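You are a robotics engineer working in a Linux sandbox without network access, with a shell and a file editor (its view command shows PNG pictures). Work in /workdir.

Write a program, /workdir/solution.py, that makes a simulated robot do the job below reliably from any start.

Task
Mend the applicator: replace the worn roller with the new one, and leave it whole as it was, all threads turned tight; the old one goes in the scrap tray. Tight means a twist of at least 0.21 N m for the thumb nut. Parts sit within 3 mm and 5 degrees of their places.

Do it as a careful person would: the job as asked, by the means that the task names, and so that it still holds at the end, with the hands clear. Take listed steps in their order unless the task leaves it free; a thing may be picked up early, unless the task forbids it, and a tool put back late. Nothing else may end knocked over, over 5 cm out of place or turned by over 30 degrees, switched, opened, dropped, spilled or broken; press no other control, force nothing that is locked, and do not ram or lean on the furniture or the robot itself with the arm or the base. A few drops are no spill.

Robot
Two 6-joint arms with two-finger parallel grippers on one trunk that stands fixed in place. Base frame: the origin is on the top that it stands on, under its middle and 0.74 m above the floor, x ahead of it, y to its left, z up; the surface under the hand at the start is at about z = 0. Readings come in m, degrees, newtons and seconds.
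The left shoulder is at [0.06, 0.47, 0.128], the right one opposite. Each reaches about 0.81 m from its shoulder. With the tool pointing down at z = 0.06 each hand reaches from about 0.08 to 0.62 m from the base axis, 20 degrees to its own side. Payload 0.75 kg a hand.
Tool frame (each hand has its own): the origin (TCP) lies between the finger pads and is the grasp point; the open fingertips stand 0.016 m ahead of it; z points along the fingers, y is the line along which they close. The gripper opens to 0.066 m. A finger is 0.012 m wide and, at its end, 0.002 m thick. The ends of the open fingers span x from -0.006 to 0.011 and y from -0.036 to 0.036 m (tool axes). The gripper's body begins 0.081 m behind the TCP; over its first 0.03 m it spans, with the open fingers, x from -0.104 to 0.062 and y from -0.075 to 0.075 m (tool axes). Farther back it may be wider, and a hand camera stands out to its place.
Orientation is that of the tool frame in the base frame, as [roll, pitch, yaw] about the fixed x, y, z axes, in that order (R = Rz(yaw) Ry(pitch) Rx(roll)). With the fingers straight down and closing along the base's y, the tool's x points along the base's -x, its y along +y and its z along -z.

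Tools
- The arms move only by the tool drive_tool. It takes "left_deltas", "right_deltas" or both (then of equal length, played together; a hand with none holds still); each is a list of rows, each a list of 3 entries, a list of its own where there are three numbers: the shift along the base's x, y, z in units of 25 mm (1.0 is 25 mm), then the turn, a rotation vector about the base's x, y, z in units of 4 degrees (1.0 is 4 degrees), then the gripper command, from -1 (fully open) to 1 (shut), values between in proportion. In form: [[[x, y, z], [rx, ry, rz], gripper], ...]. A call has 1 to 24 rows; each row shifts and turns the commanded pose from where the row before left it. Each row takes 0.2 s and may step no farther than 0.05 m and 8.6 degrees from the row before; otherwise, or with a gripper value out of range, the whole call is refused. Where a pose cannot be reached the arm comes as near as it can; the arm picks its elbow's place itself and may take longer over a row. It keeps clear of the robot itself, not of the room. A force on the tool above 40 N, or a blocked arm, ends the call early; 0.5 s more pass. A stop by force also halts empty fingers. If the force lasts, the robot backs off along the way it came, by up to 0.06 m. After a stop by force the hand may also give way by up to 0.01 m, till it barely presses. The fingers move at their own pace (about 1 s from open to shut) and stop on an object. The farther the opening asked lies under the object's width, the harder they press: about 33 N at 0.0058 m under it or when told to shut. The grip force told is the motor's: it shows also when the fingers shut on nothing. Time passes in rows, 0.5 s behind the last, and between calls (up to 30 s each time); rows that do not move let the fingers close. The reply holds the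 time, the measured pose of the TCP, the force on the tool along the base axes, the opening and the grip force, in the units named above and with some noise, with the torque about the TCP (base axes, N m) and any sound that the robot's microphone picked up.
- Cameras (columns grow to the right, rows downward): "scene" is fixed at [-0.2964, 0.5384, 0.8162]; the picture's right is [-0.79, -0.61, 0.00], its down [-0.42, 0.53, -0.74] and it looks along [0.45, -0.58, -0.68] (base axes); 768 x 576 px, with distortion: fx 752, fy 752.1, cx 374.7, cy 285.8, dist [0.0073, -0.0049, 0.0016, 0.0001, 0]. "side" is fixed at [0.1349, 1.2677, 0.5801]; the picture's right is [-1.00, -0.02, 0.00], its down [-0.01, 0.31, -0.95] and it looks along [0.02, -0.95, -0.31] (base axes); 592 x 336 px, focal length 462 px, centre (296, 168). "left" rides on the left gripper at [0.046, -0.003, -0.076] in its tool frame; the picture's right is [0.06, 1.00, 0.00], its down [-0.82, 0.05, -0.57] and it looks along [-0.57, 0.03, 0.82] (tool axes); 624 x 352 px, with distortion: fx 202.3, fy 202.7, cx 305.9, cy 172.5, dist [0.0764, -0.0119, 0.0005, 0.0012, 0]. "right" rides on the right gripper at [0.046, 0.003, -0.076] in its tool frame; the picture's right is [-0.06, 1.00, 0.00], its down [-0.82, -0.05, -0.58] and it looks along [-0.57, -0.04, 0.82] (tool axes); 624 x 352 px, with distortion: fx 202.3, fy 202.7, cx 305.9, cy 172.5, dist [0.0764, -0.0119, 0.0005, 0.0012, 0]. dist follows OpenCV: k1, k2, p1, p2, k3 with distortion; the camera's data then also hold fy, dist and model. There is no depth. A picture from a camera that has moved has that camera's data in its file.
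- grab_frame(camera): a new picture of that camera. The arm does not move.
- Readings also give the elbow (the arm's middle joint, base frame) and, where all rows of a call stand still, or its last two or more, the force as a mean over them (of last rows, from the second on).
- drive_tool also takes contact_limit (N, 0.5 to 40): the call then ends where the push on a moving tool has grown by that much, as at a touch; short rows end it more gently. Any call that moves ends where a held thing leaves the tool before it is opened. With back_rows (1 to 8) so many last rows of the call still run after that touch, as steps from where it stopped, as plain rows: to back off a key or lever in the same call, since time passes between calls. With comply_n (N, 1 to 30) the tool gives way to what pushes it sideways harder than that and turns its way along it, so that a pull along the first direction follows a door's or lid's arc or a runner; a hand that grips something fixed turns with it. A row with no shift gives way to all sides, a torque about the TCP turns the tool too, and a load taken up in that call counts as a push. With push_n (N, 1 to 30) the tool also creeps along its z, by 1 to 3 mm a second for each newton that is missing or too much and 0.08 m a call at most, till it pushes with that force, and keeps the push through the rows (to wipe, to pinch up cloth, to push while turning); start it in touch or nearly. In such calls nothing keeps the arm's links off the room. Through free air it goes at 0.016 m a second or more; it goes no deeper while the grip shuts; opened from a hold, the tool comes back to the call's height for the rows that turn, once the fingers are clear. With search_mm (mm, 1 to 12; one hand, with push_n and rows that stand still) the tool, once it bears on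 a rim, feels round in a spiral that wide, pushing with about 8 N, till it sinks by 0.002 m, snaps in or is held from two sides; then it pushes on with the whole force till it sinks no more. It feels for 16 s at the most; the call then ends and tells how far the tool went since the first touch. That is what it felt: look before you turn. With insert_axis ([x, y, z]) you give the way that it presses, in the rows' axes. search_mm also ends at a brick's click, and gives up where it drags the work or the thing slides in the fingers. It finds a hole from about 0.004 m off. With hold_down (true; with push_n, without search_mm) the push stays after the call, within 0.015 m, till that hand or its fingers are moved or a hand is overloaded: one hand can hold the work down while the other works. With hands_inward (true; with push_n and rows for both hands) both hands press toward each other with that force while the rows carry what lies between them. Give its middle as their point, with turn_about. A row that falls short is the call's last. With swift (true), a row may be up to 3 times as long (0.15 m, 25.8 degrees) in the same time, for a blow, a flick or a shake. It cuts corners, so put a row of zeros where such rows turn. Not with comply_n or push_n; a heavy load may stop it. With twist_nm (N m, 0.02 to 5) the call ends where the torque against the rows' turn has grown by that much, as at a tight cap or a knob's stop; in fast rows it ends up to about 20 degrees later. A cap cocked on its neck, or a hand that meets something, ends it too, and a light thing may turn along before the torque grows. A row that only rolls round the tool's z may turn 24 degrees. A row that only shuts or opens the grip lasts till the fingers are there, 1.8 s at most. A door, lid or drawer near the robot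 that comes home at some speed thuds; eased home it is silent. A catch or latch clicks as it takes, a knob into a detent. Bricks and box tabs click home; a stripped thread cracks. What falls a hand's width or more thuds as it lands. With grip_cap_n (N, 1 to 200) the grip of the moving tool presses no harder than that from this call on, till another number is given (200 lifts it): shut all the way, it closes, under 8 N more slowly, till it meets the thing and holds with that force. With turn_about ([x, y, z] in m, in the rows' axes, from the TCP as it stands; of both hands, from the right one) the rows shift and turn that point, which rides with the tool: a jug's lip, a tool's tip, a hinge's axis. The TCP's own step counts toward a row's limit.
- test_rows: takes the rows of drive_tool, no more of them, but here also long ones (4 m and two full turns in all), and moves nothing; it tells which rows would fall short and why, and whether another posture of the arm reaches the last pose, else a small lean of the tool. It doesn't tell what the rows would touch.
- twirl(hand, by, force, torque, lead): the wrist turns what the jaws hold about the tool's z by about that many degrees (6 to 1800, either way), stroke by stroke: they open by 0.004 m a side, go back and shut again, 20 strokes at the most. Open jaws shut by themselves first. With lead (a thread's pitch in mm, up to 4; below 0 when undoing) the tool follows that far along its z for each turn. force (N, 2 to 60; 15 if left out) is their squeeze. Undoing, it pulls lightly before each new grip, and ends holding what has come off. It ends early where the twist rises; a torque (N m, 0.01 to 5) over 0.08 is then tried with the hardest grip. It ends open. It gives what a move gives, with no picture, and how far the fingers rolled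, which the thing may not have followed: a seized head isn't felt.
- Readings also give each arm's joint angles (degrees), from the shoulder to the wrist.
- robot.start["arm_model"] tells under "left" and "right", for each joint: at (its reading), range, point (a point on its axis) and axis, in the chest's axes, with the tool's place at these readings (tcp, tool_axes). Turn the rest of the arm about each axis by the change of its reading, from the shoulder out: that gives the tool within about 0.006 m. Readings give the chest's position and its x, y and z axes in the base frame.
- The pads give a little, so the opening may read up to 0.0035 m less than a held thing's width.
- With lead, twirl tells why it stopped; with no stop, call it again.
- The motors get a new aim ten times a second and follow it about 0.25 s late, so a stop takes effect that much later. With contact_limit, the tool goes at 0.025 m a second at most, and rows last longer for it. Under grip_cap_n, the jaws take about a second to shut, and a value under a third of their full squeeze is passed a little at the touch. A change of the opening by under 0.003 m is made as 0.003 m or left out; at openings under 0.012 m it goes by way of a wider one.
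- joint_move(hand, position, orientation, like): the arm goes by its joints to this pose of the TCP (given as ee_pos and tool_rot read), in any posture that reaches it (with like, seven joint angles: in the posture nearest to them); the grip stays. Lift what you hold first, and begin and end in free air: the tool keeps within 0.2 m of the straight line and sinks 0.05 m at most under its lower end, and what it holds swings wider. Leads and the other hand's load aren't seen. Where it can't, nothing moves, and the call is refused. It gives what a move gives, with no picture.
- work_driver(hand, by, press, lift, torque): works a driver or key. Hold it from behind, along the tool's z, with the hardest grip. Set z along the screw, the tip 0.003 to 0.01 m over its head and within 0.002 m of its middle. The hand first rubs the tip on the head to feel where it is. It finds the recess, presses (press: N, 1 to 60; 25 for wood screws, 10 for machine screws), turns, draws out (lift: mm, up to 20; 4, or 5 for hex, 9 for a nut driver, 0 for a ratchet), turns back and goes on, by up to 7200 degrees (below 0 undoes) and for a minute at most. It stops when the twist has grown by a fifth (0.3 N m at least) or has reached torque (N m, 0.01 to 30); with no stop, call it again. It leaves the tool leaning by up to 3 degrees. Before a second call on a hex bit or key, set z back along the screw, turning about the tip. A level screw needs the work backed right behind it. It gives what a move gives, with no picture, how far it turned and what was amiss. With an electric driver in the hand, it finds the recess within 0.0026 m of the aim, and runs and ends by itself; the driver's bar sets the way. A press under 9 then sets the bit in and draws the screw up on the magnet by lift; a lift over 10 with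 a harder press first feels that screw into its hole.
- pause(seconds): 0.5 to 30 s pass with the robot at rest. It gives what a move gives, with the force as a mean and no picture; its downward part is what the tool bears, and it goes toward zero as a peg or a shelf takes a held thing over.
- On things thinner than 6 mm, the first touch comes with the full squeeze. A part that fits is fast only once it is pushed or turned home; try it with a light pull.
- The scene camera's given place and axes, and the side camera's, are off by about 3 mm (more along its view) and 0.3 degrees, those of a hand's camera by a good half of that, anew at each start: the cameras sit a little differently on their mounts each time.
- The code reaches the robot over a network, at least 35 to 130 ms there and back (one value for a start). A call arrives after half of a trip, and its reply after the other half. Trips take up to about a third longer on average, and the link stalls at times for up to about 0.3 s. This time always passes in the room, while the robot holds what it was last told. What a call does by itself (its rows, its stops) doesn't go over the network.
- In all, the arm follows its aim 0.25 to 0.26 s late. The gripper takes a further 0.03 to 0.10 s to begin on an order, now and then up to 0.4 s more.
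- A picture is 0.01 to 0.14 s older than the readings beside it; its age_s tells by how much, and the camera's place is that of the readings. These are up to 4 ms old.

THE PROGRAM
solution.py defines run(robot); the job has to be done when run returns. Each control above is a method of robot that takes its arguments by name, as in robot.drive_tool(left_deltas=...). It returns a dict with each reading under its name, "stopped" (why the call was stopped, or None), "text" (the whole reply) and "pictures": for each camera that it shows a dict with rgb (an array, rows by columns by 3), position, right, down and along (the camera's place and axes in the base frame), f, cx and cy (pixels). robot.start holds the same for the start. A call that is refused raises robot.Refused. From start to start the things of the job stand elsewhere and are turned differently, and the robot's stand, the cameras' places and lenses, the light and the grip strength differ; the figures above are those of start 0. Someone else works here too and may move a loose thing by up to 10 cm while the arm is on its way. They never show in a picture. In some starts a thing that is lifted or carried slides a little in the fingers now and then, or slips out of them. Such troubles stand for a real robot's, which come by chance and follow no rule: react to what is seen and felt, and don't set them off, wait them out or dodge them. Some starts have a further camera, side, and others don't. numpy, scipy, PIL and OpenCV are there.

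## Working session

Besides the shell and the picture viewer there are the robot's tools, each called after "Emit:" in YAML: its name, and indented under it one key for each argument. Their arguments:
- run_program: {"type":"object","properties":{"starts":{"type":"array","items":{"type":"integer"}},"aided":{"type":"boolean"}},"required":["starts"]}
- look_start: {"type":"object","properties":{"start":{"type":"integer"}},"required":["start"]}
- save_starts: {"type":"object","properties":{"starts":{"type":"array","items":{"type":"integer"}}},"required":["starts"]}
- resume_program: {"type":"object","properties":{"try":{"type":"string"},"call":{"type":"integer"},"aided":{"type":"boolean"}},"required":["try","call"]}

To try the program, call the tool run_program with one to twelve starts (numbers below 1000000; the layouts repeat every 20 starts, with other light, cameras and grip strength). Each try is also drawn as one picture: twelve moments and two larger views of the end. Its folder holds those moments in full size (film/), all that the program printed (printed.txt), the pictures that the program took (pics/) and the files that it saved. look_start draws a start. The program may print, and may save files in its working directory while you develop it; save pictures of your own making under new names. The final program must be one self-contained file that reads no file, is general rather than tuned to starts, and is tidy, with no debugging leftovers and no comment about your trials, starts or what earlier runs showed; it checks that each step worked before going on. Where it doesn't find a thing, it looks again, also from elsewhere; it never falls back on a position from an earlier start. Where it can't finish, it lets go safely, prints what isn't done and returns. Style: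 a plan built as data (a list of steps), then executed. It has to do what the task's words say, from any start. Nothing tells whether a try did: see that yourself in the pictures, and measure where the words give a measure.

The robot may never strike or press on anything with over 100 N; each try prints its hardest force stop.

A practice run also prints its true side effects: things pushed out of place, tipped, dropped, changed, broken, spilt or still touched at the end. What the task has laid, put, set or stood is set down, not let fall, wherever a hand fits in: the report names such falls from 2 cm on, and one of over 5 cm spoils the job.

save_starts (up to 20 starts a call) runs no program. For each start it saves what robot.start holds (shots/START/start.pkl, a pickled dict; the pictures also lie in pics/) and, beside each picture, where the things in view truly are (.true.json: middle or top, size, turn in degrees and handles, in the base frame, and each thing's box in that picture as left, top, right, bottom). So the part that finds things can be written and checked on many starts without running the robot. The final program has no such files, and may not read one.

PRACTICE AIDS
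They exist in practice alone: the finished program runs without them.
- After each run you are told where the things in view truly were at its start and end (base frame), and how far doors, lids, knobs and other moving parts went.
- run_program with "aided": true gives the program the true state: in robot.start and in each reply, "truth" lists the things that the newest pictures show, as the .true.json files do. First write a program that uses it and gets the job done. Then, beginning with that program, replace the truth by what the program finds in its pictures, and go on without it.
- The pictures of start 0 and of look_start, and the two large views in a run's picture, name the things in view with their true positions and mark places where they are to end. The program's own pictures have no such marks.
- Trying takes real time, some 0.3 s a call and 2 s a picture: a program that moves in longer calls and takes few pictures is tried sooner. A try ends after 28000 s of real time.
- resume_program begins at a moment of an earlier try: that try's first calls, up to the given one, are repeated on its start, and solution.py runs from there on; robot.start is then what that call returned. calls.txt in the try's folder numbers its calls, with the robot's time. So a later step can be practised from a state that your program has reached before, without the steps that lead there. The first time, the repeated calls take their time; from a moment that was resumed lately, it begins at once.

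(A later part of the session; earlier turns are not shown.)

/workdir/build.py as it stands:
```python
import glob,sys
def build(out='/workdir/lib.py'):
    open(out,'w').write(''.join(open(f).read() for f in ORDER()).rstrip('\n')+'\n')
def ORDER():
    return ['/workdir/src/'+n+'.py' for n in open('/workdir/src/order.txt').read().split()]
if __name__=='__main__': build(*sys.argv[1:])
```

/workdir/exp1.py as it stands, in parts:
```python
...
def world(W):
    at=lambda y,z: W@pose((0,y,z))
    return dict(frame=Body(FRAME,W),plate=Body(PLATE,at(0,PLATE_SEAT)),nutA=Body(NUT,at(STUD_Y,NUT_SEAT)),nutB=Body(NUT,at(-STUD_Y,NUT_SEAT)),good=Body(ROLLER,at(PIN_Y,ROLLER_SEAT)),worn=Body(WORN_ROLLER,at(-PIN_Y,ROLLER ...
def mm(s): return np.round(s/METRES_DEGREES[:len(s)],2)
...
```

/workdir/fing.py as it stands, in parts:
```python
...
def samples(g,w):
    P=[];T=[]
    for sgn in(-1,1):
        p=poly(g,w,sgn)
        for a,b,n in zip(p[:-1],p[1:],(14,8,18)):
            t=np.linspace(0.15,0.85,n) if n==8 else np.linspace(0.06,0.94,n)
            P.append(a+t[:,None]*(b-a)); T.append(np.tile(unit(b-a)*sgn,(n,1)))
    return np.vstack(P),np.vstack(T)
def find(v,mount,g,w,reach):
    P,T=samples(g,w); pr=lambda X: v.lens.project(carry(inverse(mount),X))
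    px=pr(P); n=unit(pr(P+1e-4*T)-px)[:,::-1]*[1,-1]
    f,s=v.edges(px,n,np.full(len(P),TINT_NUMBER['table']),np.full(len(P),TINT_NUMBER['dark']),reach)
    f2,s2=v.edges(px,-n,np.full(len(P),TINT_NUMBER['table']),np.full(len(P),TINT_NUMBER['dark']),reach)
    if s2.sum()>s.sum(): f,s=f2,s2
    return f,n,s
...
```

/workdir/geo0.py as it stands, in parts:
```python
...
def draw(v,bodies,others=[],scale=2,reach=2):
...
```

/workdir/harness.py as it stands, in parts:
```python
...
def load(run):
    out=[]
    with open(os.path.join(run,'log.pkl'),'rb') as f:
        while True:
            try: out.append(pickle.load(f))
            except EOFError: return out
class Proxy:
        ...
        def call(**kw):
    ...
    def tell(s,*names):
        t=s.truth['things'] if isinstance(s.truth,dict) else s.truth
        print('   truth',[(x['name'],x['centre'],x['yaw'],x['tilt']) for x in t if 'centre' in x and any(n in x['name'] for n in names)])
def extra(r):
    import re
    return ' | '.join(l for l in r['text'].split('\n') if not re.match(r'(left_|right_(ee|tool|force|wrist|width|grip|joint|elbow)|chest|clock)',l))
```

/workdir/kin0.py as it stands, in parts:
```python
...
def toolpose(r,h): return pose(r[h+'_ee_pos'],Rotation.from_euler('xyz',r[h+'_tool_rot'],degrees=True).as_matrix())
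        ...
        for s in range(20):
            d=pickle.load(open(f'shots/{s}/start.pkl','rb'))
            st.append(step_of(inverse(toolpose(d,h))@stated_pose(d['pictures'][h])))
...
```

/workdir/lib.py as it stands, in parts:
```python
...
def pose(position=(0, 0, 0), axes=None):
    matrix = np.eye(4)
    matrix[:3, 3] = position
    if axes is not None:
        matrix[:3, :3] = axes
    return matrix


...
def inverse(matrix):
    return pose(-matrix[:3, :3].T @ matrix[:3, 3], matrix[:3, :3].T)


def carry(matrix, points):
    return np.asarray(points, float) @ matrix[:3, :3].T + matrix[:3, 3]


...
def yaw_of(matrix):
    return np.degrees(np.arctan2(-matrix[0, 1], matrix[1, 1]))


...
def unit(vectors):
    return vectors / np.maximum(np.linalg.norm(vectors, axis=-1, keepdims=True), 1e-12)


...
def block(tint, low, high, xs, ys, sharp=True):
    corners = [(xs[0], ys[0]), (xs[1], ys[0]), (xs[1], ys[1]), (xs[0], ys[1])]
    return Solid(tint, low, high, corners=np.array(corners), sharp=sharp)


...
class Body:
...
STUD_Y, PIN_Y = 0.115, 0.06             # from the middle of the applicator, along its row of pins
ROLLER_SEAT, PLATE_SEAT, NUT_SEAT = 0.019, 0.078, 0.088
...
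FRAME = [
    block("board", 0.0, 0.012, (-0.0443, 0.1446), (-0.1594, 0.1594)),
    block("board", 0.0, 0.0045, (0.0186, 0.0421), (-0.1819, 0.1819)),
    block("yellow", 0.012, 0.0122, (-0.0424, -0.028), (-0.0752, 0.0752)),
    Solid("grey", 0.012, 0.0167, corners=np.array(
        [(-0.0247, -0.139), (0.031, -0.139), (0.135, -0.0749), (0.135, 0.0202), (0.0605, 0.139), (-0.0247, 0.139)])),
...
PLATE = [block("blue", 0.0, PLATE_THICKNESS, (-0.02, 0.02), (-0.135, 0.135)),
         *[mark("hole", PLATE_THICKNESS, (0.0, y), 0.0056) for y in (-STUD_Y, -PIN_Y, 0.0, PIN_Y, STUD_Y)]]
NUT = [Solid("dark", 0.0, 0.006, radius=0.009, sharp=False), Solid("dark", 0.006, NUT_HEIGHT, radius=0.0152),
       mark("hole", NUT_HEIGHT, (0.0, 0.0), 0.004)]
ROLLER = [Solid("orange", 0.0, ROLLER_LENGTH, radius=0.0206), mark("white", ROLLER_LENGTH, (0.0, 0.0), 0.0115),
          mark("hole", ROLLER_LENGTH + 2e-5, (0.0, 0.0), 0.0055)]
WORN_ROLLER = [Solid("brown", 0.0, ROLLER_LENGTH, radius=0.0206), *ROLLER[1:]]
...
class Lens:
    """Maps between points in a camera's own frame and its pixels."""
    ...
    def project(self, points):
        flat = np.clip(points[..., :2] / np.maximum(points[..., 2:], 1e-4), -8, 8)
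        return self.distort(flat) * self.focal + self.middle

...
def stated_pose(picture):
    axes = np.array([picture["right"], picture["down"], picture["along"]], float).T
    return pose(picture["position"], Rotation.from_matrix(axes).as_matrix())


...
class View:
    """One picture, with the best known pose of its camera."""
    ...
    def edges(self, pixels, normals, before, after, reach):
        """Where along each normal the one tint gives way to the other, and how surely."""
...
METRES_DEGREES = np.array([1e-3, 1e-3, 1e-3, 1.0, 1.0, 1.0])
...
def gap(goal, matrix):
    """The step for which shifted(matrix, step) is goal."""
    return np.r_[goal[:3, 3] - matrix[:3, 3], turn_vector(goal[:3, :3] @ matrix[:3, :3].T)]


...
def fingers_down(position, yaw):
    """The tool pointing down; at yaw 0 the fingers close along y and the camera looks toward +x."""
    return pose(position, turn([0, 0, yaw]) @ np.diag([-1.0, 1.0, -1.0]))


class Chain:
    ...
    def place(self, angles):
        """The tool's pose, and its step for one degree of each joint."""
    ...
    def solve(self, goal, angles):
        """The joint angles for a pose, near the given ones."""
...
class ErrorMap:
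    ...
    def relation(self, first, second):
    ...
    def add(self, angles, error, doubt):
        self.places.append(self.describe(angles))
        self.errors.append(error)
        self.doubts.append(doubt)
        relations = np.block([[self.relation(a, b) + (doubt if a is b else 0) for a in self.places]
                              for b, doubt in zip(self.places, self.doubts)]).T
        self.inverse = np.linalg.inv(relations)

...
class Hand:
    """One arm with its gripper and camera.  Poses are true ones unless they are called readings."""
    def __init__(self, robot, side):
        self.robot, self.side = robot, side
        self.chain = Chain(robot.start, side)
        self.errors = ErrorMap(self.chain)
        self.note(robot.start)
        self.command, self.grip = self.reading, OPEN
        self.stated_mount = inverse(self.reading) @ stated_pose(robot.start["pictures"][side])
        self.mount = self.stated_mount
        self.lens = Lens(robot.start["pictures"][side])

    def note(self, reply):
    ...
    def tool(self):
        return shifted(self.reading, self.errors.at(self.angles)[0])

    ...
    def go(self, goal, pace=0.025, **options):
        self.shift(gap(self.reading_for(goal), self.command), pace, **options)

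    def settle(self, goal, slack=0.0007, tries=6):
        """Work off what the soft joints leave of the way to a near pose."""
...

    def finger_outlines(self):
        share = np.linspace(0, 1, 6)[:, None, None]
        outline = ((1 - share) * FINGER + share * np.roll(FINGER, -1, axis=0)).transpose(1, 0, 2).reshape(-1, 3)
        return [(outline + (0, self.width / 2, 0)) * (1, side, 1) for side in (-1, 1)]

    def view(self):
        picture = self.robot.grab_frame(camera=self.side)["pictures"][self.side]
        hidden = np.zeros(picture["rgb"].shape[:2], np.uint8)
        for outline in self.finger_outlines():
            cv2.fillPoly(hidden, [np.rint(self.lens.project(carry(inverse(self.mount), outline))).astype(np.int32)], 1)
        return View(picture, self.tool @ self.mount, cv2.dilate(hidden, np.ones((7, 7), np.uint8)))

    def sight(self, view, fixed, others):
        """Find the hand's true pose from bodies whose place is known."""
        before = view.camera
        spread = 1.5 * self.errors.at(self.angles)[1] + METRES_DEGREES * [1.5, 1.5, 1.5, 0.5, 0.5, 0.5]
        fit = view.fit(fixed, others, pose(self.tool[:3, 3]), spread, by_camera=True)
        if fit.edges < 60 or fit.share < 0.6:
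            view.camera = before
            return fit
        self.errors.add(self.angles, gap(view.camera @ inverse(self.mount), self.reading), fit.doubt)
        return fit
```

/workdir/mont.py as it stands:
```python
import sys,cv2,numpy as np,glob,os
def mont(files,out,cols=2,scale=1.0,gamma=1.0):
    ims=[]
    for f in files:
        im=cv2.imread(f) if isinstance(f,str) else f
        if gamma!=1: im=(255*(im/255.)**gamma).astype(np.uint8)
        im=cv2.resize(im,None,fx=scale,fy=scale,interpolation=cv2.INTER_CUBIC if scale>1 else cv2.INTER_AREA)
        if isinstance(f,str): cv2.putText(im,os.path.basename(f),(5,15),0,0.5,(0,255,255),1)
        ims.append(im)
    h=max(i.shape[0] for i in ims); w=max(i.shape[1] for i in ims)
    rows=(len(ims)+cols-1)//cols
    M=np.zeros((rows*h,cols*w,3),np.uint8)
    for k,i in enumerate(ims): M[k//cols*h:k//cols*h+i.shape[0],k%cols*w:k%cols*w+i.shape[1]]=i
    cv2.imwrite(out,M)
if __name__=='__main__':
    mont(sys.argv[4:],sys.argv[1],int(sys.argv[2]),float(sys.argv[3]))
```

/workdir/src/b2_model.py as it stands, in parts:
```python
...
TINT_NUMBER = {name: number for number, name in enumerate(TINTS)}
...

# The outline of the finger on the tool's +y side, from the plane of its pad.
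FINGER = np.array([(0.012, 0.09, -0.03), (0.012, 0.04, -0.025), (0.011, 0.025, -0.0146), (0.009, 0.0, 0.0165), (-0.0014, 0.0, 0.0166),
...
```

Emit:
run_program:
  starts: [0]
  aided: true

```text
start 0: the program ran to its end; ended at 44 s after 39 calls; force stops 0; side effects: none; picture: runs/003_start0/film.png
truly, at the start (base frame, m): side plate middle [0.18, -0.15, 0.083], turned -90.0 degrees; roller middle [0.18, -0.09, 0.047], turned -90.0 degrees; brass guide middle [0.18, -0.15, 0.047], turned -90.0 degrees; roller middle [0.332, 0.112, 0.028], turned 179.0 degrees; thumb nut middle [0.18, -0.035, 0.097], turned -90.0 degrees; thumb nut middle [0.18, -0.265, 0.097], turned -90.0 degrees; worn roller middle [0.18, -0.21, 0.047], turned -90.0 degrees; scrap tray top [0.2, 0.215, 0.004], turned -90.0 degrees; taped stock carton middle [0.53, 0.36, 0.05], turned -92.0 degrees; leaflet middle [0.507, -0.101, 0.133], turned -82.0 degrees; scrap tray middle [0.2, 0.215, 0.018], turned -90.0 degrees
truly, at the end (base frame, m): side plate middle [0.18, -0.15, 0.083], turned -90.0 degrees; roller middle [0.18, -0.09, 0.047], turned -90.0 degrees; brass guide middle [0.18, -0.15, 0.047], turned -90.0 degrees; roller middle [0.332, 0.112, 0.028], turned 179.0 degrees; thumb nut middle [0.18, -0.035, 0.097], turned -90.0 degrees; thumb nut middle [0.18, -0.265, 0.097], turned -90.0 degrees; worn roller middle [0.18, -0.21, 0.047], turned -90.0 degrees; scrap tray top [0.2, 0.215, 0.004], turned -90.0 degrees; taped stock carton middle [0.53, 0.36, 0.05], turned -92.0 degrees; leaflet middle [0.507, -0.101, 0.133], turned -82.0 degrees; scrap tray middle [0.2, 0.215, 0.018], turned -90.0 degrees; white sock roll middle [-0.06, -0.61, 0.031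], turned -79.0 degrees
8 0.81 0.67]
16 b t 23.4 tool [ 180.05 -265.28  137.29] tilt [0.67 0.02] yaw -0.0 lag [ 0.11  0.05 -2.55 -0.06  0.64  0.05] w 0.0659 F [0.2 1.6 0.8] T [-0.08  0.03  0.02] None right joints allow a turn about the tool's z of: [110.0, -230.0]
17 look 14 0.02 jump [0. 0. 0. 0. 0. 0.] sd [2.09 4.16 7.46 2.96 0.84 0.51]
19 c t 25.6 tool [ 180.46 -265.44  128.22] tilt [-0.26  0.25] yaw -0.0 lag [-0.71  1.55 -4.34 -0.67  0.39  0.05] w 0.0659 F [ 0.6 -0.1  2.2] T [-0.09  0.08 -0.05] None right joints allow a turn about the tool's z of: [110.0, -230.0]
20 look 36 0.05 jump [0. 0. 0. 0. 0. 0.] sd [1.28 0.88 0.95 0.5  0.86 0.47]
21 d t 27.1 tool [ 180.39 -265.52  113.58] tilt [0.46 0.59] yaw 0.2 lag [-0.42  0.68 -5.37 -0.54  0.5  -0.14] w 0.0659 F [0.5 0.5 2.7] T [-0.07  0.13 -0.02] None right joints allow a turn about the tool's z of: [110.0, -230.0]
27 e t 32.1 tool [ 180.4  -263.08  109.35] tilt [0.21 0.22] yaw -0.0 lag [ 1.66 -0.44 -1.09  0.24  0.29 -0.23] w 0.0659 F [2.  3.8 0.9] T [-0.07  0.09 -0.05] None right joints allow a turn about the tool's z of: [110.0, -230.0]
28 look 7 0.05 jump [0. 0. 0. 0. 0. 0.] sd [ 3.55 13.13 11.45  4.49  2.52  3.9 ]
34 f t 37.6 tool [ 180.21 -264.76  109.05] tilt [0.12 0.03] yaw 0.1 lag [ 1.54  2.34 -2.12 -0.4   0.61  0.17] w 0.0659 F [-0.7 -1.9 -0.5] T [0.08 0.02 0.  ] None right joints allow a turn about the tool's z of: [120.0, -230.0]
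35 twirl t 41.5 tool [ 180.   -264.62  108.16] tilt [-0.17 -0.18] yaw 0.2 lag [ 1.74  2.14 -1.12 -0.18  0.32  0.1 ] w 0.0 F [-0.3  1.   0.6] T [-0.15  0.01  0.  ] the jaws are shut, and hold nothing right_mean force: [0.02, 0.6, 0.32] | fingers rolled: 0.0 | strokes: 0 | stopped: the jaws are shut, and hold nothing
36 look 84 0.19 jump [0. 0. 0. 0. 0. 0.] sd [ 4.72  8.79 11.14  3.38  2.07  0.61]
   truth [('thumb nut', [0.18, -0.035, 0.097], -90.0, 0), ('thumb nut', [0.18, -0.265, 0.097], -90.0, 0)]
   truth [('thumb nut', [0.18, -0.035, 0.097], -90.0, 0), ('thumb nut', [0.18, -0.265, 0.097], -90.0, 0)]
38 twirl t 44.3 tool [ 180.   -264.52  108.26] tilt [-0.17 -0.18] yaw 0.2 lag [ 0.  -0.1 -0.1  0.   0.   0. ] w 0.0 F [ 0.1 -0.3 -0.6] T [-0.11  0.    0.02] the jaws are shut, and hold nothing right_mean force: [0.14, 0.39, 0.26] | fingers rolled: 0.0 | strokes: 0 | stopped: the jaws are shut, and hold nothing
39 look 97 0.25 jump [0. 0. 0. 0. 0. 0.] sd [ 4.93  8.95 12.32  3.42  1.94  0.8 ]
   truth [('thumb nut', [0.18, -0.035, 0.097], -90.0, 0), ('thumb nut', [0.18, -0.265, 0.097], -90.0, 0)]
```

```bash
cd /workdir; head -12 runs/003_start0/printed.txt | cut -c1-200; python3 mont.py view/m.png 3 0.8 $(ls runs/003_start0/pics/*right.png | tail -n +2)
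```

```text
3 look 936 0.96 jump [-4.83 -5.06  1.22  0.46  3.92 -2.42] sd [0.17 0.27 0.15 0.07 0.06 0.03]
3 a t None tool [ 175.97 -204.26  202.82] tilt [-3.61  0.43] yaw -2.4 lag [-0.8 -0.8 -1.6  0.1  0.3  0. ] w 0.0659 F [1.1 2.7 1.4] T [-0.1   0.08 -0.04] None taken
5 look 444 0.96 jump [-14.25   8.4   -3.27   1.37   0.51   0.43] sd [0.2  0.24 0.29 0.07 0.07 0.04]
6 grip t 10.4 tool [ 137.32 -239.26  198.64] tilt [-1.89  0.35] yaw 160.5 lag [-1.61 -2.19 -1.59  1.1  -1.34  0.09] w 0.0331 F [0.  1.8 1.2] T [ 0.12 -0.12  0.01] None right_mean force: [0.64, 2.12, 0
8 grip t 11.7 tool [ 137.23 -239.56  198.74] tilt [-1.89  0.35] yaw 160.5 lag [-1.51 -1.89 -1.69  1.1  -1.34  0.09] w 0.004 F [1.4 3.4 2. ] T [-0.11  0.03  0.  ] None right_mean force: [1.12, 3.14, 1.
10 grip t 13.3 tool [ 137.13 -239.76  198.74] tilt [-1.9   0.35] yaw 160.5 lag [-1.41 -1.69 -1.69  1.1  -1.34  0.09] w 0.0659 F [ 0.1  1.7 -0.4] T [ 0.13 -0.08  0.03] None right_mean force: [0.77, 2.2
13 look 769 0.96 jump [-21.33  -8.27   2.6   -6.9    2.6    1.42] sd [0.17 0.14 0.2  0.05 0.07 0.03]
15 look 36 0.09 jump [0. 0. 0. 0. 0. 0.] sd [1.57 2.33 5.7  0.48 0.81 0.67]
16 b t 23.4 tool [ 180.05 -265.28  137.29] tilt [0.67 0.02] yaw -0.0 lag [ 0.11  0.05 -2.55 -0.06  0.64  0.05] w 0.0659 F [0.2 1.6 0.8] T [-0.08  0.03  0.02] None right joints allow a turn about the t
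17 look 14 0.02 jump [0. 0. 0. 0. 0. 0.] sd [2.09 4.16 7.46 2.96 0.84 0.51]
19 c t 25.6 tool [ 180.46 -265.44  128.22] tilt [-0.26  0.25] yaw -0.0 lag [-0.71  1.55 -4.34 -0.67  0.39  0.05] w 0.0659 F [ 0.6 -0.1  2.2] T [-0.09  0.08 -0.05] None right joints allow a turn about 
20 look 36 0.05 jump [0. 0. 0. 0. 0. 0.] sd [1.28 0.88 0.95 0.5  0.86 0.47]
```

View /workdir/view/m.png

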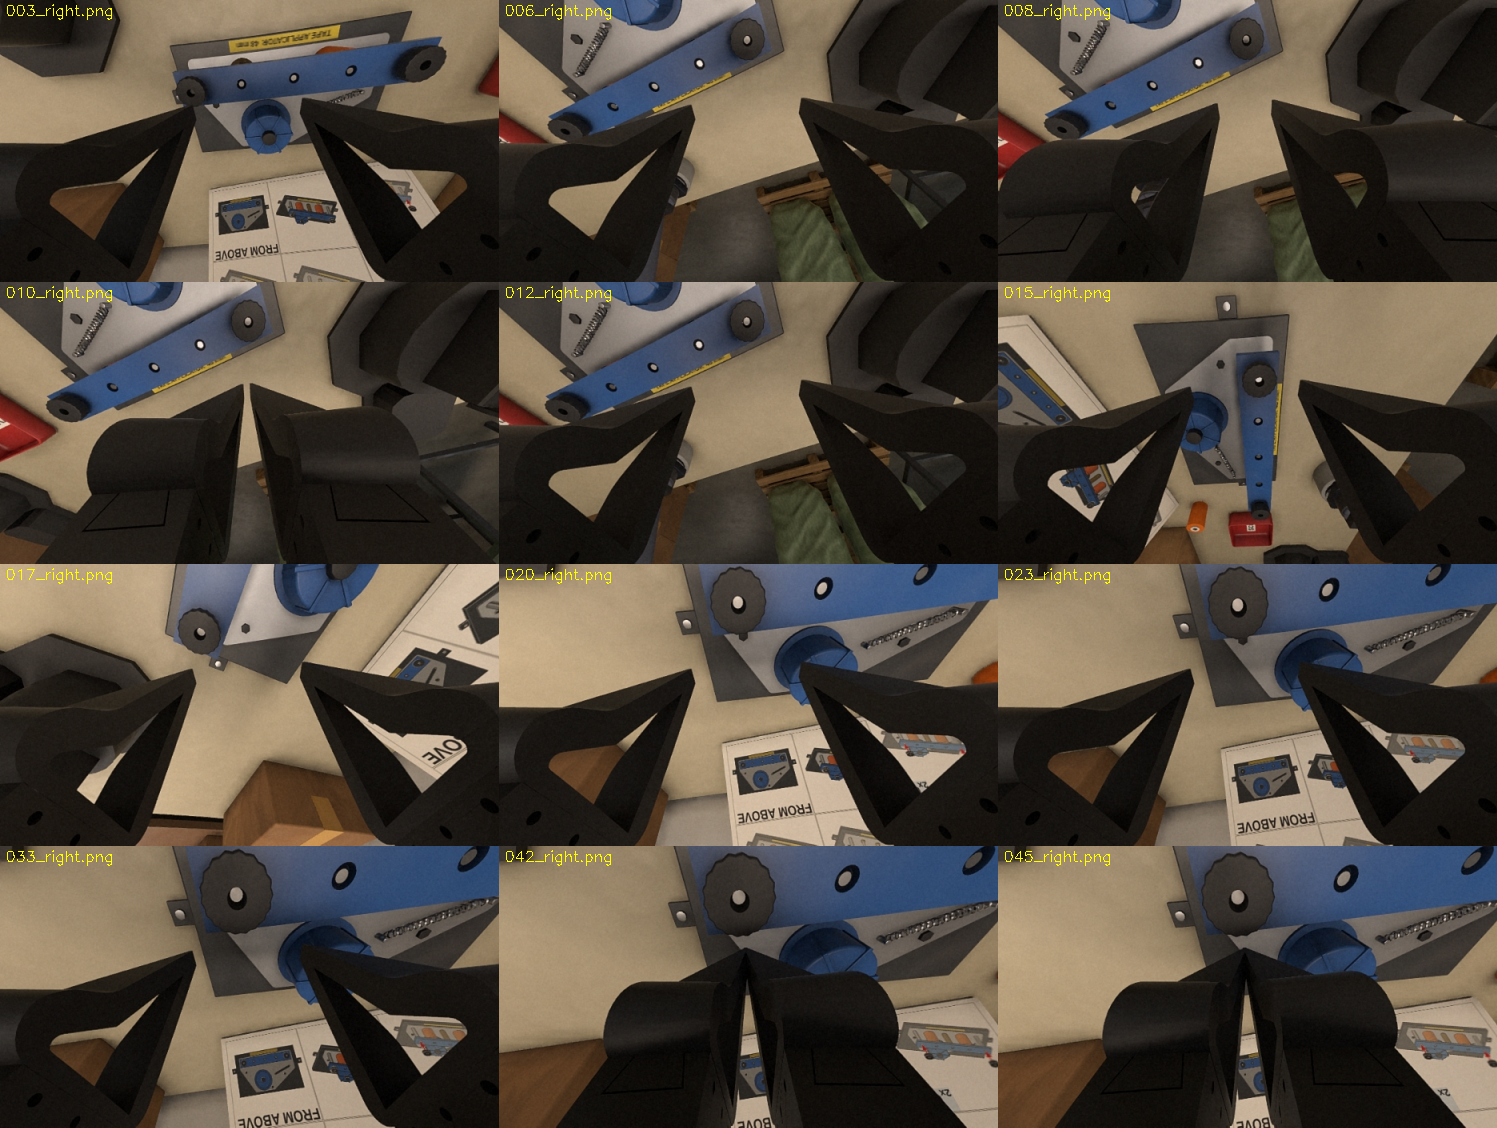

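```bash
cd /workdir; python3 - <<'E'
s=open('src/d_hand.py').read()
s=s.replace('''        relations = np.block([[self.relation(a, b) + (doubt if a is b else 0) for a in self.places]
                              for b, doubt in zip(self.places, self.doubts)]).T
''','''        relations = np.block([[self.relation(a, b) + (doubt if a is b else 0) for b in self.places]
                              for a, doubt in zip(self.places, self.doubts)])
''')
open('src/d_hand.py','w').write(s)
E
python3 build.py; cat > an1.py <<'E'
from lib import *
import harness, exp1, sys
from exp1 import mm
log=harness.load(sys.argv[1])
class R:
    start=log[0][2]
    def grab_frame(s,camera): return s.cur
rb=R(); h=Hand(rb,'right'); B=exp1.world(pose((0.18,-0.15,0)))
h.mount=pose((0.0464,0.0014,-0.0766),h.mount[:3,:3])
for n,(name,kw,r) in enumerate(log):
    if name=='start': continue
    if name!='grab_frame': h.note(r); continue
    if kw['camera']!='right': continue
    rb.cur=r; v=h.view(); t0=h.tool
    f=h.sight(v,list(B.values()),[])
    T=v.camera@inverse(h.mount); e=gap(T,h.reading)
    print(n,f.edges,round(f.share,2),h.angles,'jump',mm(gap(T,t0)),'err',mm(e),'dq',np.linalg.solve(h.chain.place(h.angles)[1],e).round(2))
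E
python3 an1.py runs/003_start0
```

```text
3 936 0.96 [ 66.2 -11.5 107.8  -0.3  83.8  66.2] jump [-4.83 -5.07  1.22  0.47  3.92 -2.42] err [-4.83 -5.07  1.22  0.47  3.92 -2.42] dq [-2.09 -0.5   0.25  3.8   1.41 -0.09]
5 444 0.96 [ 68.8 -20.7 116.2  -2.8  84.8 -92.7] jump [ 1.57 -0.26  0.33 -0.37 -0.09  0.  ] err [-4.54 -5.16  0.84 -0.14  3.68 -2.43] dq [-2.19 -0.21 -0.09  3.41  1.76 -0.17]
7 510 0.96 [ 69.  -20.7 116.2  -2.8  84.8 -93.2] jump [ 0.33 -0.28 -0.02 -0.01  0.08 -0.01] err [-4.2  -5.47  0.79 -0.15  3.75 -2.44] dq [-2.33 -0.22 -0.07  3.47  1.77 -0.31]
9 519 0.96 [ 69.  -20.8 116.3  -2.8  84.8 -93.2] jump [ 0.15 -0.01 -0.04  0.04  0.03  0.  ] err [-4.18 -5.4   0.75 -0.12  3.74 -2.43] dq [-2.34 -0.23 -0.06  3.47  1.73 -0.32]
11 461 0.96 [ 69.  -20.9 116.3  -2.8  84.8 -93.2] jump [-0.06  0.   -0.04  0.02 -0.03 -0.02] err [-4.32 -5.34  0.73 -0.12  3.7  -2.45] dq [-2.27 -0.24 -0.05  3.43  1.71 -0.22]
13 770 0.97 [ 58.7 -20.9 122.9  -4.2  78.  -33.4] jump [ 0.66  0.57 -0.17  0.05  0.16 -0.13] err [-4.63 -4.18  0.28  0.68  3.95 -3.01] dq [-2.65 -0.07 -0.18  3.84  1.68 -0.56]
15 340 0.95 [ 57.7 -20.7 123.7  -7.   71.8 117.7] jump [ 0.56  0.37  0.68  0.13  0.05 -0.05] err [-4.3  -3.59 -0.22  1.23  3.65 -3.15] dq [-2.41 -0.25 -0.1   3.9   1.24 -0.29]
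17 471 0.92 [ 57.1 -20.7 128.6  -6.3  64.8  57.2] jump [-0.13  0.21  0.2  -0.03  0.06  0.22] err [-4.1  -4.04 -0.27  1.16  3.9  -3.2 ] dq [-2.62 -0.22 -0.14  4.28  1.42 -0.9 ]
20 473 0.91 [ 56.3 -19.9 129.7  -5.4  63.1  56. ] jump [-0.01  0.13 -0.03 -0.06 -0.05 -0.12] err [-3.96 -3.78 -0.16  1.13  3.79 -3.42] dq [-2.51 -0.17 -0.15  4.15  1.44 -0.63]
28 451 0.88 [ 56.8 -18.1 132.1  -5.8  58.7  56.8] jump [ 0.23 -0.15  0.16  0.02  0.04 -0.07] err [-3.19 -4.28 -0.07  1.08  3.77 -3.7 ] dq [-2.64 -0.19 -0.17  4.28  1.45 -0.83]
36 326 0.85 [ 56.8 -18.  132.3  -5.7  58.9  56.6] jump [-0.46  0.12  0.04 -0.03 -0.07 -0.04] err [-3.72 -4.09  0.01  1.04  3.65 -3.74] dq [-2.43 -0.23 -0.13  4.11  1.45 -0.51]
39 325 0.85 [ 56.8 -18.  132.3  -5.7  58.9  56.6] jump [-0.08  0.    0.01 -0.01 -0.1  -0.04] err [-3.67 -4.12 -0.06  1.07  3.65 -3.75] dq [-2.45 -0.24 -0.1   4.12  1.41 -0.53]
```

```bash
cd /workdir; cat > fing2.py <<'E'
from lib import *
import harness, fing, pickle
from kin0 import toolpose
def poly(g,w,sgn):
    A=(g[0],0,g[1]);B=(g[2],0,g[3]);C=(g[4],g[8],-0.02);D=(g[5],g[6],-0.02)
    return (np.array([D,A,B,C])+[0,w/2+g[7],0])*[1,sgn,1]
fing.poly=poly
log=harness.load('runs/003_start0'); st=log[0][2]
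m=inverse(toolpose(st,'right'))@stated_pose(st['pictures']['right']); m[:3,3]=(0.0464,0.0014,-0.0766)
data=[]
for n,(name,kw,r) in enumerate(log):
    if 'right_width' in r: w=r['right_width']
    if name=='grab_frame' and kw['camera']=='right' and n<30:
        p=r['pictures']['right']; data.append((View(p,stated_pose(p)),m,w,0))
g=np.array([0.0085,0.016,-0.002,0.016,-0.008,0.017,0.006,0.0,0.0])
for reach,fs in ((10,3),(6,1),(3,0.4),(2,0.3),(2,0.3)):
    obs=[fing.find(v,m,g,w,reach) for v,m,w,k in data]
    def f(x):
        r=[]
        for (v,m,w,k),(q,n,s) in zip(data,obs):
            e=((v.lens.project(carry(inverse(m),fing.samples(x*1e-3,w)[0]))-q)*n).sum(1); r.append(e*np.sqrt(s)*(s>0.1))
        return np.concatenate(r)
    x=least_squares(f,g*1e3,loss='cauchy',f_scale=fs).x; g=x*1e-3; print(x.round(2),np.median(np.abs(f(x))))
# with that model: mounts of all starts
data=[]
for s in range(20):
    d=pickle.load(open(f'shots/{s}/start.pkl','rb'))
    for h in ('right','left'):
        p=d['pictures'][h]; data.append((View(p,stated_pose(p)),inverse(toolpose(d,h))@stated_pose(p),d[h+'_width'],len(data)))
g,sh=fing.solve(data,g,[]); M=np.array([m[:3,3]+s for (v,m,w,k),s in zip(data,sh)])
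print(sh.mean(0)*1e3,sh.std(0)*1e3,M[::2].mean(0)*1e3,M[1::2].mean(0)*1e3,M[::2].std(0)*1e3, M[0]*1e3)
E
python3 fing2.py
```

```text
[  8.35  16.03  -2.05  16.16 -13.74  16.32  11.72  -0.1    2.92] 0.07572500092390766
[  8.39  15.97  -2.08  16.04 -15.11  15.31  16.71  -0.12   3.68] 0.07177270853381269
[  8.38  15.96  -2.04  16.03 -15.05  14.87  18.73  -0.13   3.64] 0.07042190813017053
[  8.41  15.92  -2.03  16.04 -15.04  14.89  18.72  -0.13   3.65] 0.0687240294401924
[  8.4   15.93  -2.03  16.03 -15.04  14.89  18.73  -0.13   3.65] 0.06749074113392693
10 [  8.4   15.93  -2.03  16.03 -15.04  14.89  18.73  -0.13   3.65] 0.3377807864131056
6 [  8.4   15.93  -2.03  16.03 -15.04  14.89  18.73  -0.13   3.65] 0.2507876688865317
3 [  8.4   15.93  -2.03  16.03 -15.04  14.89  18.73  -0.13   3.65] 0.21842891091423317
2 [  8.4   15.93  -2.03  16.03 -15.04  14.89  18.73  -0.13   3.65] 0.20447797365839387
[-0.7722 -0.0469 -0.1544] [1.4052 1.3144 1.7133] [ 45.513    2.8712 -75.2732] [ 46.2913  -3.01   -76.4491] [0.9848 0.966  1.4909] [ 46.3933   1.4348 -76.6369]
```

```bash
cd /workdir; python3 - <<'E'
s=open('src/b2_model.py').read()
i=s.index("# The outline of the finger")
s=s[:i]+'''# The outline of the finger on the tool's +y side, with y counted from its pad; its second to
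# fourth sides are exact, the rest only covers what the finger hides.
FINGER = np.array([(0.022, 0.09, -0.043), (0.0168, 0.024, -0.0305), (0.0084, 0.0, 0.016), (-0.002, 0.0, 0.016),
                   (-0.0288, 0.0075, -0.058), (-0.029, 0.2, -0.06)])
FINGER_REACH = 0.016    # from the tool point to the fingertips

'''
open('src/b2_model.py','w').write(s)
s=open('src/d_hand.py').read()
i=s.index("    def finger_outlines"); j=s.index("    def sight")
s=s[:i]+'''    def finger(self, side, shares):
        """Points on one finger's outline in the tool frame; side n of the outline has shares n to n + 1."""
        corners = np.vstack([FINGER, FINGER[:1]])
        points = np.stack([np.interp(shares, np.arange(len(corners)), column) for column in corners.T], -1)
        return (points + (0, self.width / 2, 0)) * (1, side, 1)

    def find_mount(self, picture):
        """Correct the camera's place on the gripper by the outline of the fingers."""
        view = View(picture, stated_pose(picture))
        shares = np.r_[np.linspace(1.25, 1.95, 16), np.linspace(2.15, 2.85, 8), np.linspace(3.03, 3.47, 18)]
        points = np.vstack([self.finger(side, shares) for side in (-1, 1)])
        ahead = np.vstack([self.finger(side, shares + 0.001 * side) for side in (-1, 1)])
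        tints = [np.full(len(points), TINT_NUMBER[tint]) for tint in ("dark", "table")]
        start, offset = self.mount, np.zeros(3)

        def pixels(spots, offset):
            return self.lens.project(carry(inverse(pose(offset * 1e-3) @ start), spots))

        for reach, slack in ((10, 3.0), (6, 1.0), (3, 0.4), (2, 0.3)):
            normals = unit(pixels(ahead, offset) - pixels(points, offset))[:, ::-1] * [1, -1]
            found, score = view.edges(pixels(points, offset), normals, *tints, reach)
            weight = np.sqrt(score) * (score > 0.08)
            offset = least_squares(
                lambda trial: np.r_[((pixels(points, trial) - found) * normals).sum(1) * weight, 0.1 * trial],
                offset, loss="cauchy", f_scale=slack).x
        self.mount = pose(offset * 1e-3) @ start

    def view(self):
        picture = self.robot.grab_frame(camera=self.side)["pictures"][self.side]
        hidden = np.zeros(picture["rgb"].shape[:2], np.uint8)
        for side in (-1, 1):
            outline = carry(inverse(self.mount), self.finger(side, np.arange(0, len(FINGER), 0.125)))
            cv2.fillPoly(hidden, [np.rint(self.lens.project(outline)).astype(np.int32)], 1)
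        return View(picture, self.tool @ self.mount, cv2.dilate(hidden, np.ones((5, 5), np.uint8)))

'''+s[j:]
s=s.replace('''        self.stated_mount = inverse(self.reading) @ stated_pose(robot.start["pictures"][side])
        self.mount = self.stated_mount
        self.lens = Lens(robot.start["pictures"][side])
''','''        picture = robot.start["pictures"][side]
        self.lens, self.mount = Lens(picture), inverse(self.reading) @ stated_pose(picture)
        self.find_mount(picture)
''')
open('src/d_hand.py','w').write(s)
E
python3 build.py; python3 - <<'E'
from lib import *
import pickle, harness
from mont import mont
for s in range(0,20,2):
    class R:
        start=pickle.load(open(f'shots/{s}/start.pkl','rb'))
    print(s,[ (Hand(R,h).mount[:3,3]*1e3).round(1) for h in ('right','left')])
log=harness.load('runs/003_start0')
class R:
    start=log[0][2]
    def grab_frame(s,camera): return s.cur
rb=R(); h=Hand(rb,'right'); ims=[]
for n,(name,kw,r) in enumerate(log):
    if name=='start': continue
    if name!='grab_frame': h.note(r); continue
    if n in (5,7,9,28):
        rb.cur=r; v=h.view(); im=np.clip(v.rgb*170,0,255); im[v.clear<0.5]+=(50,0,0); ims.append(np.clip(im,0,255).astype(np.uint8)[...,::-1].copy())
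mont(ims,'view/m.png',2,1)
E
```

```text
0 [array([ 43.7,   4.1, -76.4]), array([ 47.4,  -0.6, -76.3])]
2 [array([ 47.3,   1.8, -75.6]), array([ 44. ,  -3.3, -76.4])]
4 [array([  51.8,   -0.2, -103.8]), array([ 44.2,  -4.3, -76.4])]
6 [array([ 42.1,   8.9, -73.5]), array([ 48.3,  -1.8, -75.9])]
8 [array([ 41.4,   5.7, -71.2]), array([ 42.2,  -7.5, -75.5])]
10 [array([ 47.8,   4. , -95.2]), array([ 42.8,  -6.5, -77.4])]
12 [array([ 48. ,   3.5, -97.9]), array([ 41.7,  -5.8, -74.8])]
14 [array([ 29.6,  15.4, -41.2]), array([ 44.4,   1.7, -75.5])]
16 [array([ 40.9,   6.8, -71.2]), array([ 45.9,  -5.8, -75.7])]
18 [array([ 47.8,   6.5, -75.5]), array([ 44.2,  -2. , -76. ])]
```

View /workdir/view/m.png

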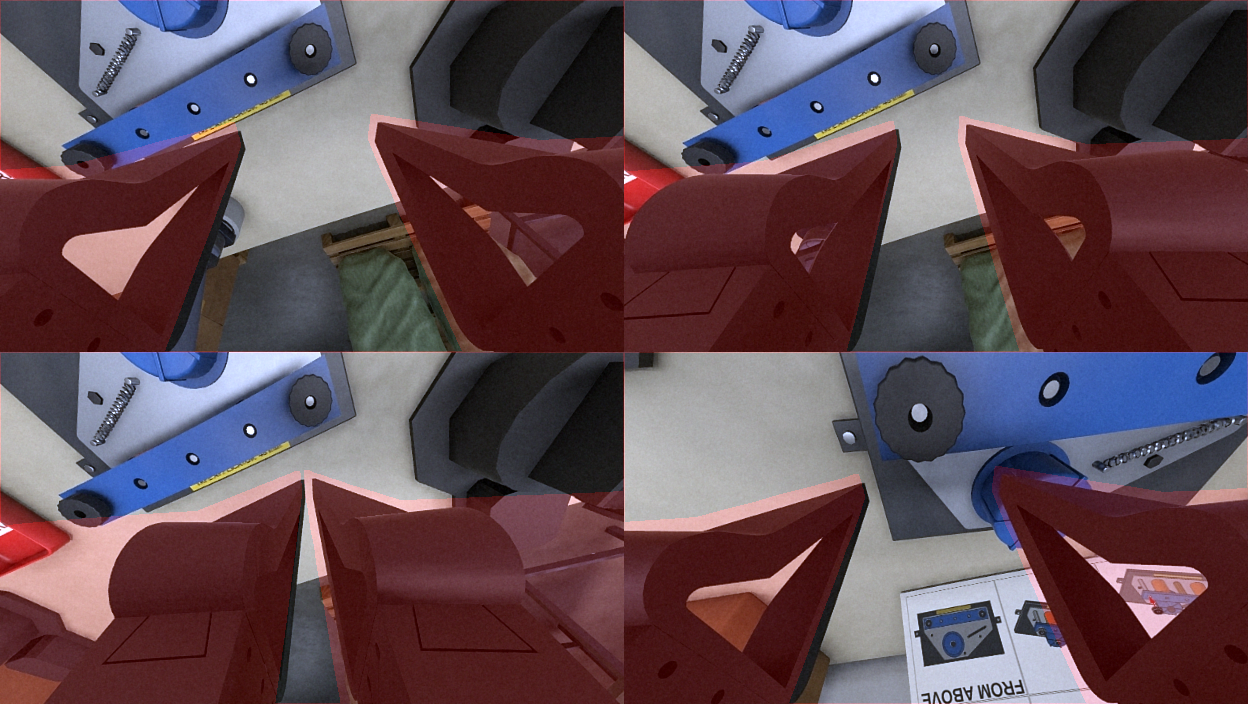

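```bash
cd /workdir; sed -i 's/for tint in ("dark", "table")\]/for tint in ("table", "dark")]/' src/d_hand.py; python3 build.py; python3 - <<'E'
from lib import *
import pickle, harness
for s in range(0,20):
    class R:
        start=pickle.load(open(f'shots/{s}/start.pkl','rb'))
    print(s,[ (Hand(R,h).mount[:3,3]*1e3).round(1).tolist() for h in ('right','left')],end='; ')
E
cat > exp1.py <<'E'
from lib import *
from harness import extra
def world(W):
    at=lambda y,z: W@pose((0,y,z))
    return dict(frame=Body(FRAME,W),plate=Body(PLATE,at(0,PLATE_SEAT)),nutA=Body(NUT,at(STUD_Y,NUT_SEAT)),nutB=Body(NUT,at(-STUD_Y,NUT_SEAT)),good=Body(ROLLER,at(PIN_Y,ROLLER_SEAT)),worn=Body(WORN_ROLLER,at(-PIN_Y,ROLLER_SEAT)))
def mm(s): return np.round(s/METRES_DEGREES[:len(s)],2)
def run(robot):
    h=Hand(robot,'right'); W=pose((0.18,-0.15,0)); B=world(W)
    def st(tag): print(robot.n,tag,'t',robot.last.get('clock'),'tool',mm(h.tool[:3,3]),'tilt',np.round(h.tool[:2,2]*57.3,2),'yaw',round(yaw_of(h.tool),1),'lag',mm(gap(h.command,h.reading)),'w',h.width,'F',h.force,'T',h.torque,h.stopped,extra(robot.last) if 'tw' in tag else '')
    def look(names=None):
        v=h.view(); t0=h.tool; names=names or list(B)
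        f=h.sight(v,[B[n] for n in names],[B[n] for n in B if n not in names])
        print(robot.n,'look',f.edges,round(f.share,2),'jump',mm(gap(h.tool,t0))); return v
    h.go(fingers_down((0.18,-0.2,0.25),0)); h.go(fingers_down((0.18,-0.2,0.2),0)); look(); st('a')
    h.go(fingers_down((0.18,-0.265,0.135),0)); st('b'); look()
    G=fingers_down((0.18,-0.265,0.1085),0)
    h.go(G,0.01); st('d'); h.settle(G); st('e'); look()
    h.note(robot.twirl(hand='right',by=-720,lead=-1.25,force=25)); st('twirl'); h.command=h.reading
    look(['frame','plate']); robot.tell('nut')
    h.note(robot.twirl(hand='right',by=-1800,lead=-1.25)); st('twirl'); h.command=h.reading
    look(['frame','plate']); robot.tell('nut')
E
```

```text
0 [[46.6, 1.4, -77.0], [45.9, -2.1, -76.9]]; 1 [[46.2, 4.0, -74.6], [46.4, -4.1, -75.5]]; 2 [[45.9, 3.3, -76.2], [46.6, -3.3, -77.7]]; 3 [[44.9, 3.4, -74.8], [46.4, -3.4, -77.3]]; 4 [[44.8, 3.4, -73.9], [44.5, -3.3, -73.1]]; 5 [[46.2, 4.8, -74.6], [48.6, -3.2, -79.7]]; 6 [[46.4, 2.2, -76.2], [45.2, -3.0, -77.3]]; 7 [[44.8, 1.1, -76.4], [45.9, -4.0, -77.2]]; 8 [[45.6, 1.3, -74.8], [47.3, -2.8, -77.1]]; 9 [[47.7, 2.6, -78.6], [46.1, -3.8, -77.1]]; 10 [[44.4, 2.6, -77.4], [46.2, -3.0, -75.7]]; 11 [[45.2, 3.7, -75.3], [45.7, -3.6, -76.6]]; 12 [[45.5, 2.4, -76.0], [47.3, -2.2, -79.7]]; 13 [[45.1, 4.1, -78.1], [45.8, -1.3, -73.1]]; 14 [[44.2, 3.9, -75.6], [47.7, -3.8, -78.4]]; 15 [[48.0, 2.1, -77.2], [47.3, -3.6, -75.0]]; 16 [[46.3, 2.5, -76.2], [47.2, -2.5, -78.1]]; 17 [[45.3, 2.5, -72.1], [45.9, -2.8, -76.3]]; 18 [[46.1, 2.8, -74.8], [47.1, -1.9, -76.7]]; 19 [[44.7, 3.7, -74.2], [46.4, -2.8, -79.2]]; 
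```

Emit:
run_program:
  starts: [0]
  aided: true

```text
start 0: the program ran to its end; ended at 135 s after 17 calls; force stops 0; side effects: none; picture: runs/004_start0/film.png
truly, at the start (base frame, m): side plate middle [0.18, -0.15, 0.083], turned -90.0 degrees; roller middle [0.18, -0.09, 0.047], turned -90.0 degrees; brass guide middle [0.18, -0.15, 0.047], turned -90.0 degrees; roller middle [0.332, 0.112, 0.028], turned 179.0 degrees; thumb nut middle [0.18, -0.035, 0.097], turned -90.0 degrees; thumb nut middle [0.18, -0.265, 0.097], turned -90.0 degrees; worn roller middle [0.18, -0.21, 0.047], turned -90.0 degrees; scrap tray top [0.2, 0.215, 0.004], turned -90.0 degrees; taped stock carton middle [0.53, 0.36, 0.05], turned -92.0 degrees; leaflet middle [0.507, -0.101, 0.133], turned -82.0 degrees; scrap tray middle [0.2, 0.215, 0.018], turned -90.0 degrees
truly, at the end (base frame, m): side plate middle [0.18, -0.15, 0.083], turned -90.0 degrees; roller middle [0.18, -0.09, 0.047], turned -90.0 degrees; brass guide middle [0.18, -0.15, 0.047], turned -90.0 degrees; roller middle [0.332, 0.112, 0.028], turned 179.0 degrees; thumb nut middle [0.18, -0.035, 0.097], turned -90.0 degrees; thumb nut middle [0.18, -0.265, 0.102], turned -61.0 degrees; worn roller middle [0.18, -0.21, 0.047], turned -90.0 degrees; scrap tray top [0.2, 0.215, 0.004], turned -90.0 degrees; taped stock carton middle [0.53, 0.36, 0.05], turned -92.0 degrees; leaflet middle [0.507, -0.101, 0.133], turned -82.0 degrees; scrap tray middle [0.2, 0.215, 0.018], turned -90.0 degrees; white sock roll middle [-0.06, -0.61, 0.031], turned -79.0 degrees
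3 look 934 0.96 jump [-4.63 -5.13  1.03  0.47  3.89 -2.38]
3 a t None tool [ 175.47 -204.13  203.03] tilt [-3.58  0.54] yaw -2.4 lag [-0.1 -1.  -2.  -0.   0.3 -0. ] w 0.0659 F [0.8 2.2 1.5] T [-0.1   0.08 -0.04] None 
4 b t 5.2 tool [ 181.89 -263.98  134.6 ] tilt [ 0.06 -0.31] yaw -0.1 lag [-1.86 -1.07  0.39  0.31  0.07  0.06] w 0.0659 F [ 1.6  2.9 -0.1] T [-0.05  0.09  0.  ] None 
5 look 729 0.96 jump [ 1.5   0.39 -0.23  0.01 -0.04 -0.08]
6 d t 7.0 tool [ 180.38 -265.2   113.45] tilt [0.79 0.43] yaw 0.0 lag [-0.43  0.11 -5.08 -0.47  0.79  0.01] w 0.0659 F [0.4 0.2 2.9] T [-0.13  0.07  0.04] None 
12 e t 12.1 tool [ 180.97 -264.12  109.14] tilt [0.31 0.35] yaw 0.3 lag [ 0.46  2.35  1.06  0.34  0.35 -0.29] w 0.0659 F [-0.4  1.3 -1.4] T [ 0.08 -0.1   0.  ] None 
13 look 711 0.95 jump [-0.21  0.05  0.19  0.04  0.17 -0.19]
14 twirl t 68.5 tool [ 179.07 -265.12  111.14] tilt [0.42 0.5 ] yaw 178.3 lag [   1.66    3.75   -0.84   11.47    0.35 -178.15] w 0.0457 F [-0.5 -0.8 -0.4] T [ 0.12 -0.03  0.01] None right_mean force: [-0.24, -1.05, -0.45] | fingers rolled: -720.0 | strokes: 5
15 look 236 0.99 jump [ 1.18 -0.21  0.01 -0.26 -0.12  0.1 ]
   truth [('thumb nut', [0.18, -0.035, 0.097], -90.0, 0), ('thumb nut', [0.18, -0.265, 0.099], -91.0, 0)]
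16 twirl t 134.6 tool [ 183.36 -264.03  113.4 ] tilt [0.03 1.04] yaw -153.2 lag [ -3.2   -0.9   -2.1    1.17  -0.4  -28.34] w 0.0468 F [-1.2 -1.1  0. ] T [-0.09 -0.04  0.  ] None right_mean force: [-1.2, -1.51, 0.17] | fingers rolled: -750.0 | strokes: 5
17 look 219 1.0 jump [-0.04  0.12  0.12 -0.01 -0.04 -0.01]
   truth [('thumb nut', [0.18, -0.035, 0.097], -90.0, 0), ('thumb nut', [0.18, -0.265, 0.102], -61.0, 0)]
```

```bash
cd /workdir; ls -la --time-style=full-iso runs/004_start0 | awk '{print $7,$9}'; cat runs/004_start0/calls.txt | tail -8; python3 mont.py view/m.png 2 1.2 $(ls runs/004_start0/pics/*right.png | tail -n 4)
```

```text
 
23:48:49.784531804 .
23:42:24.132548279 ..
00:00:00.000000000 calls.txt
23:48:49.776531804 film
00:00:00.000000000 film.png
23:48:13.036533374 log.pkl
23:48:13.032649425 pics
23:48:13.292533363 printed.txt
23:42:24.137256457 solution.py
10 10.3 s drive_tool
11 11.2 s drive_tool
12 12.1 s drive_tool
13 12.2 s grab_frame
14 68.5 s twirl
15 68.6 s grab_frame
16 134.6 s twirl
17 134.7 s grab_frame
```

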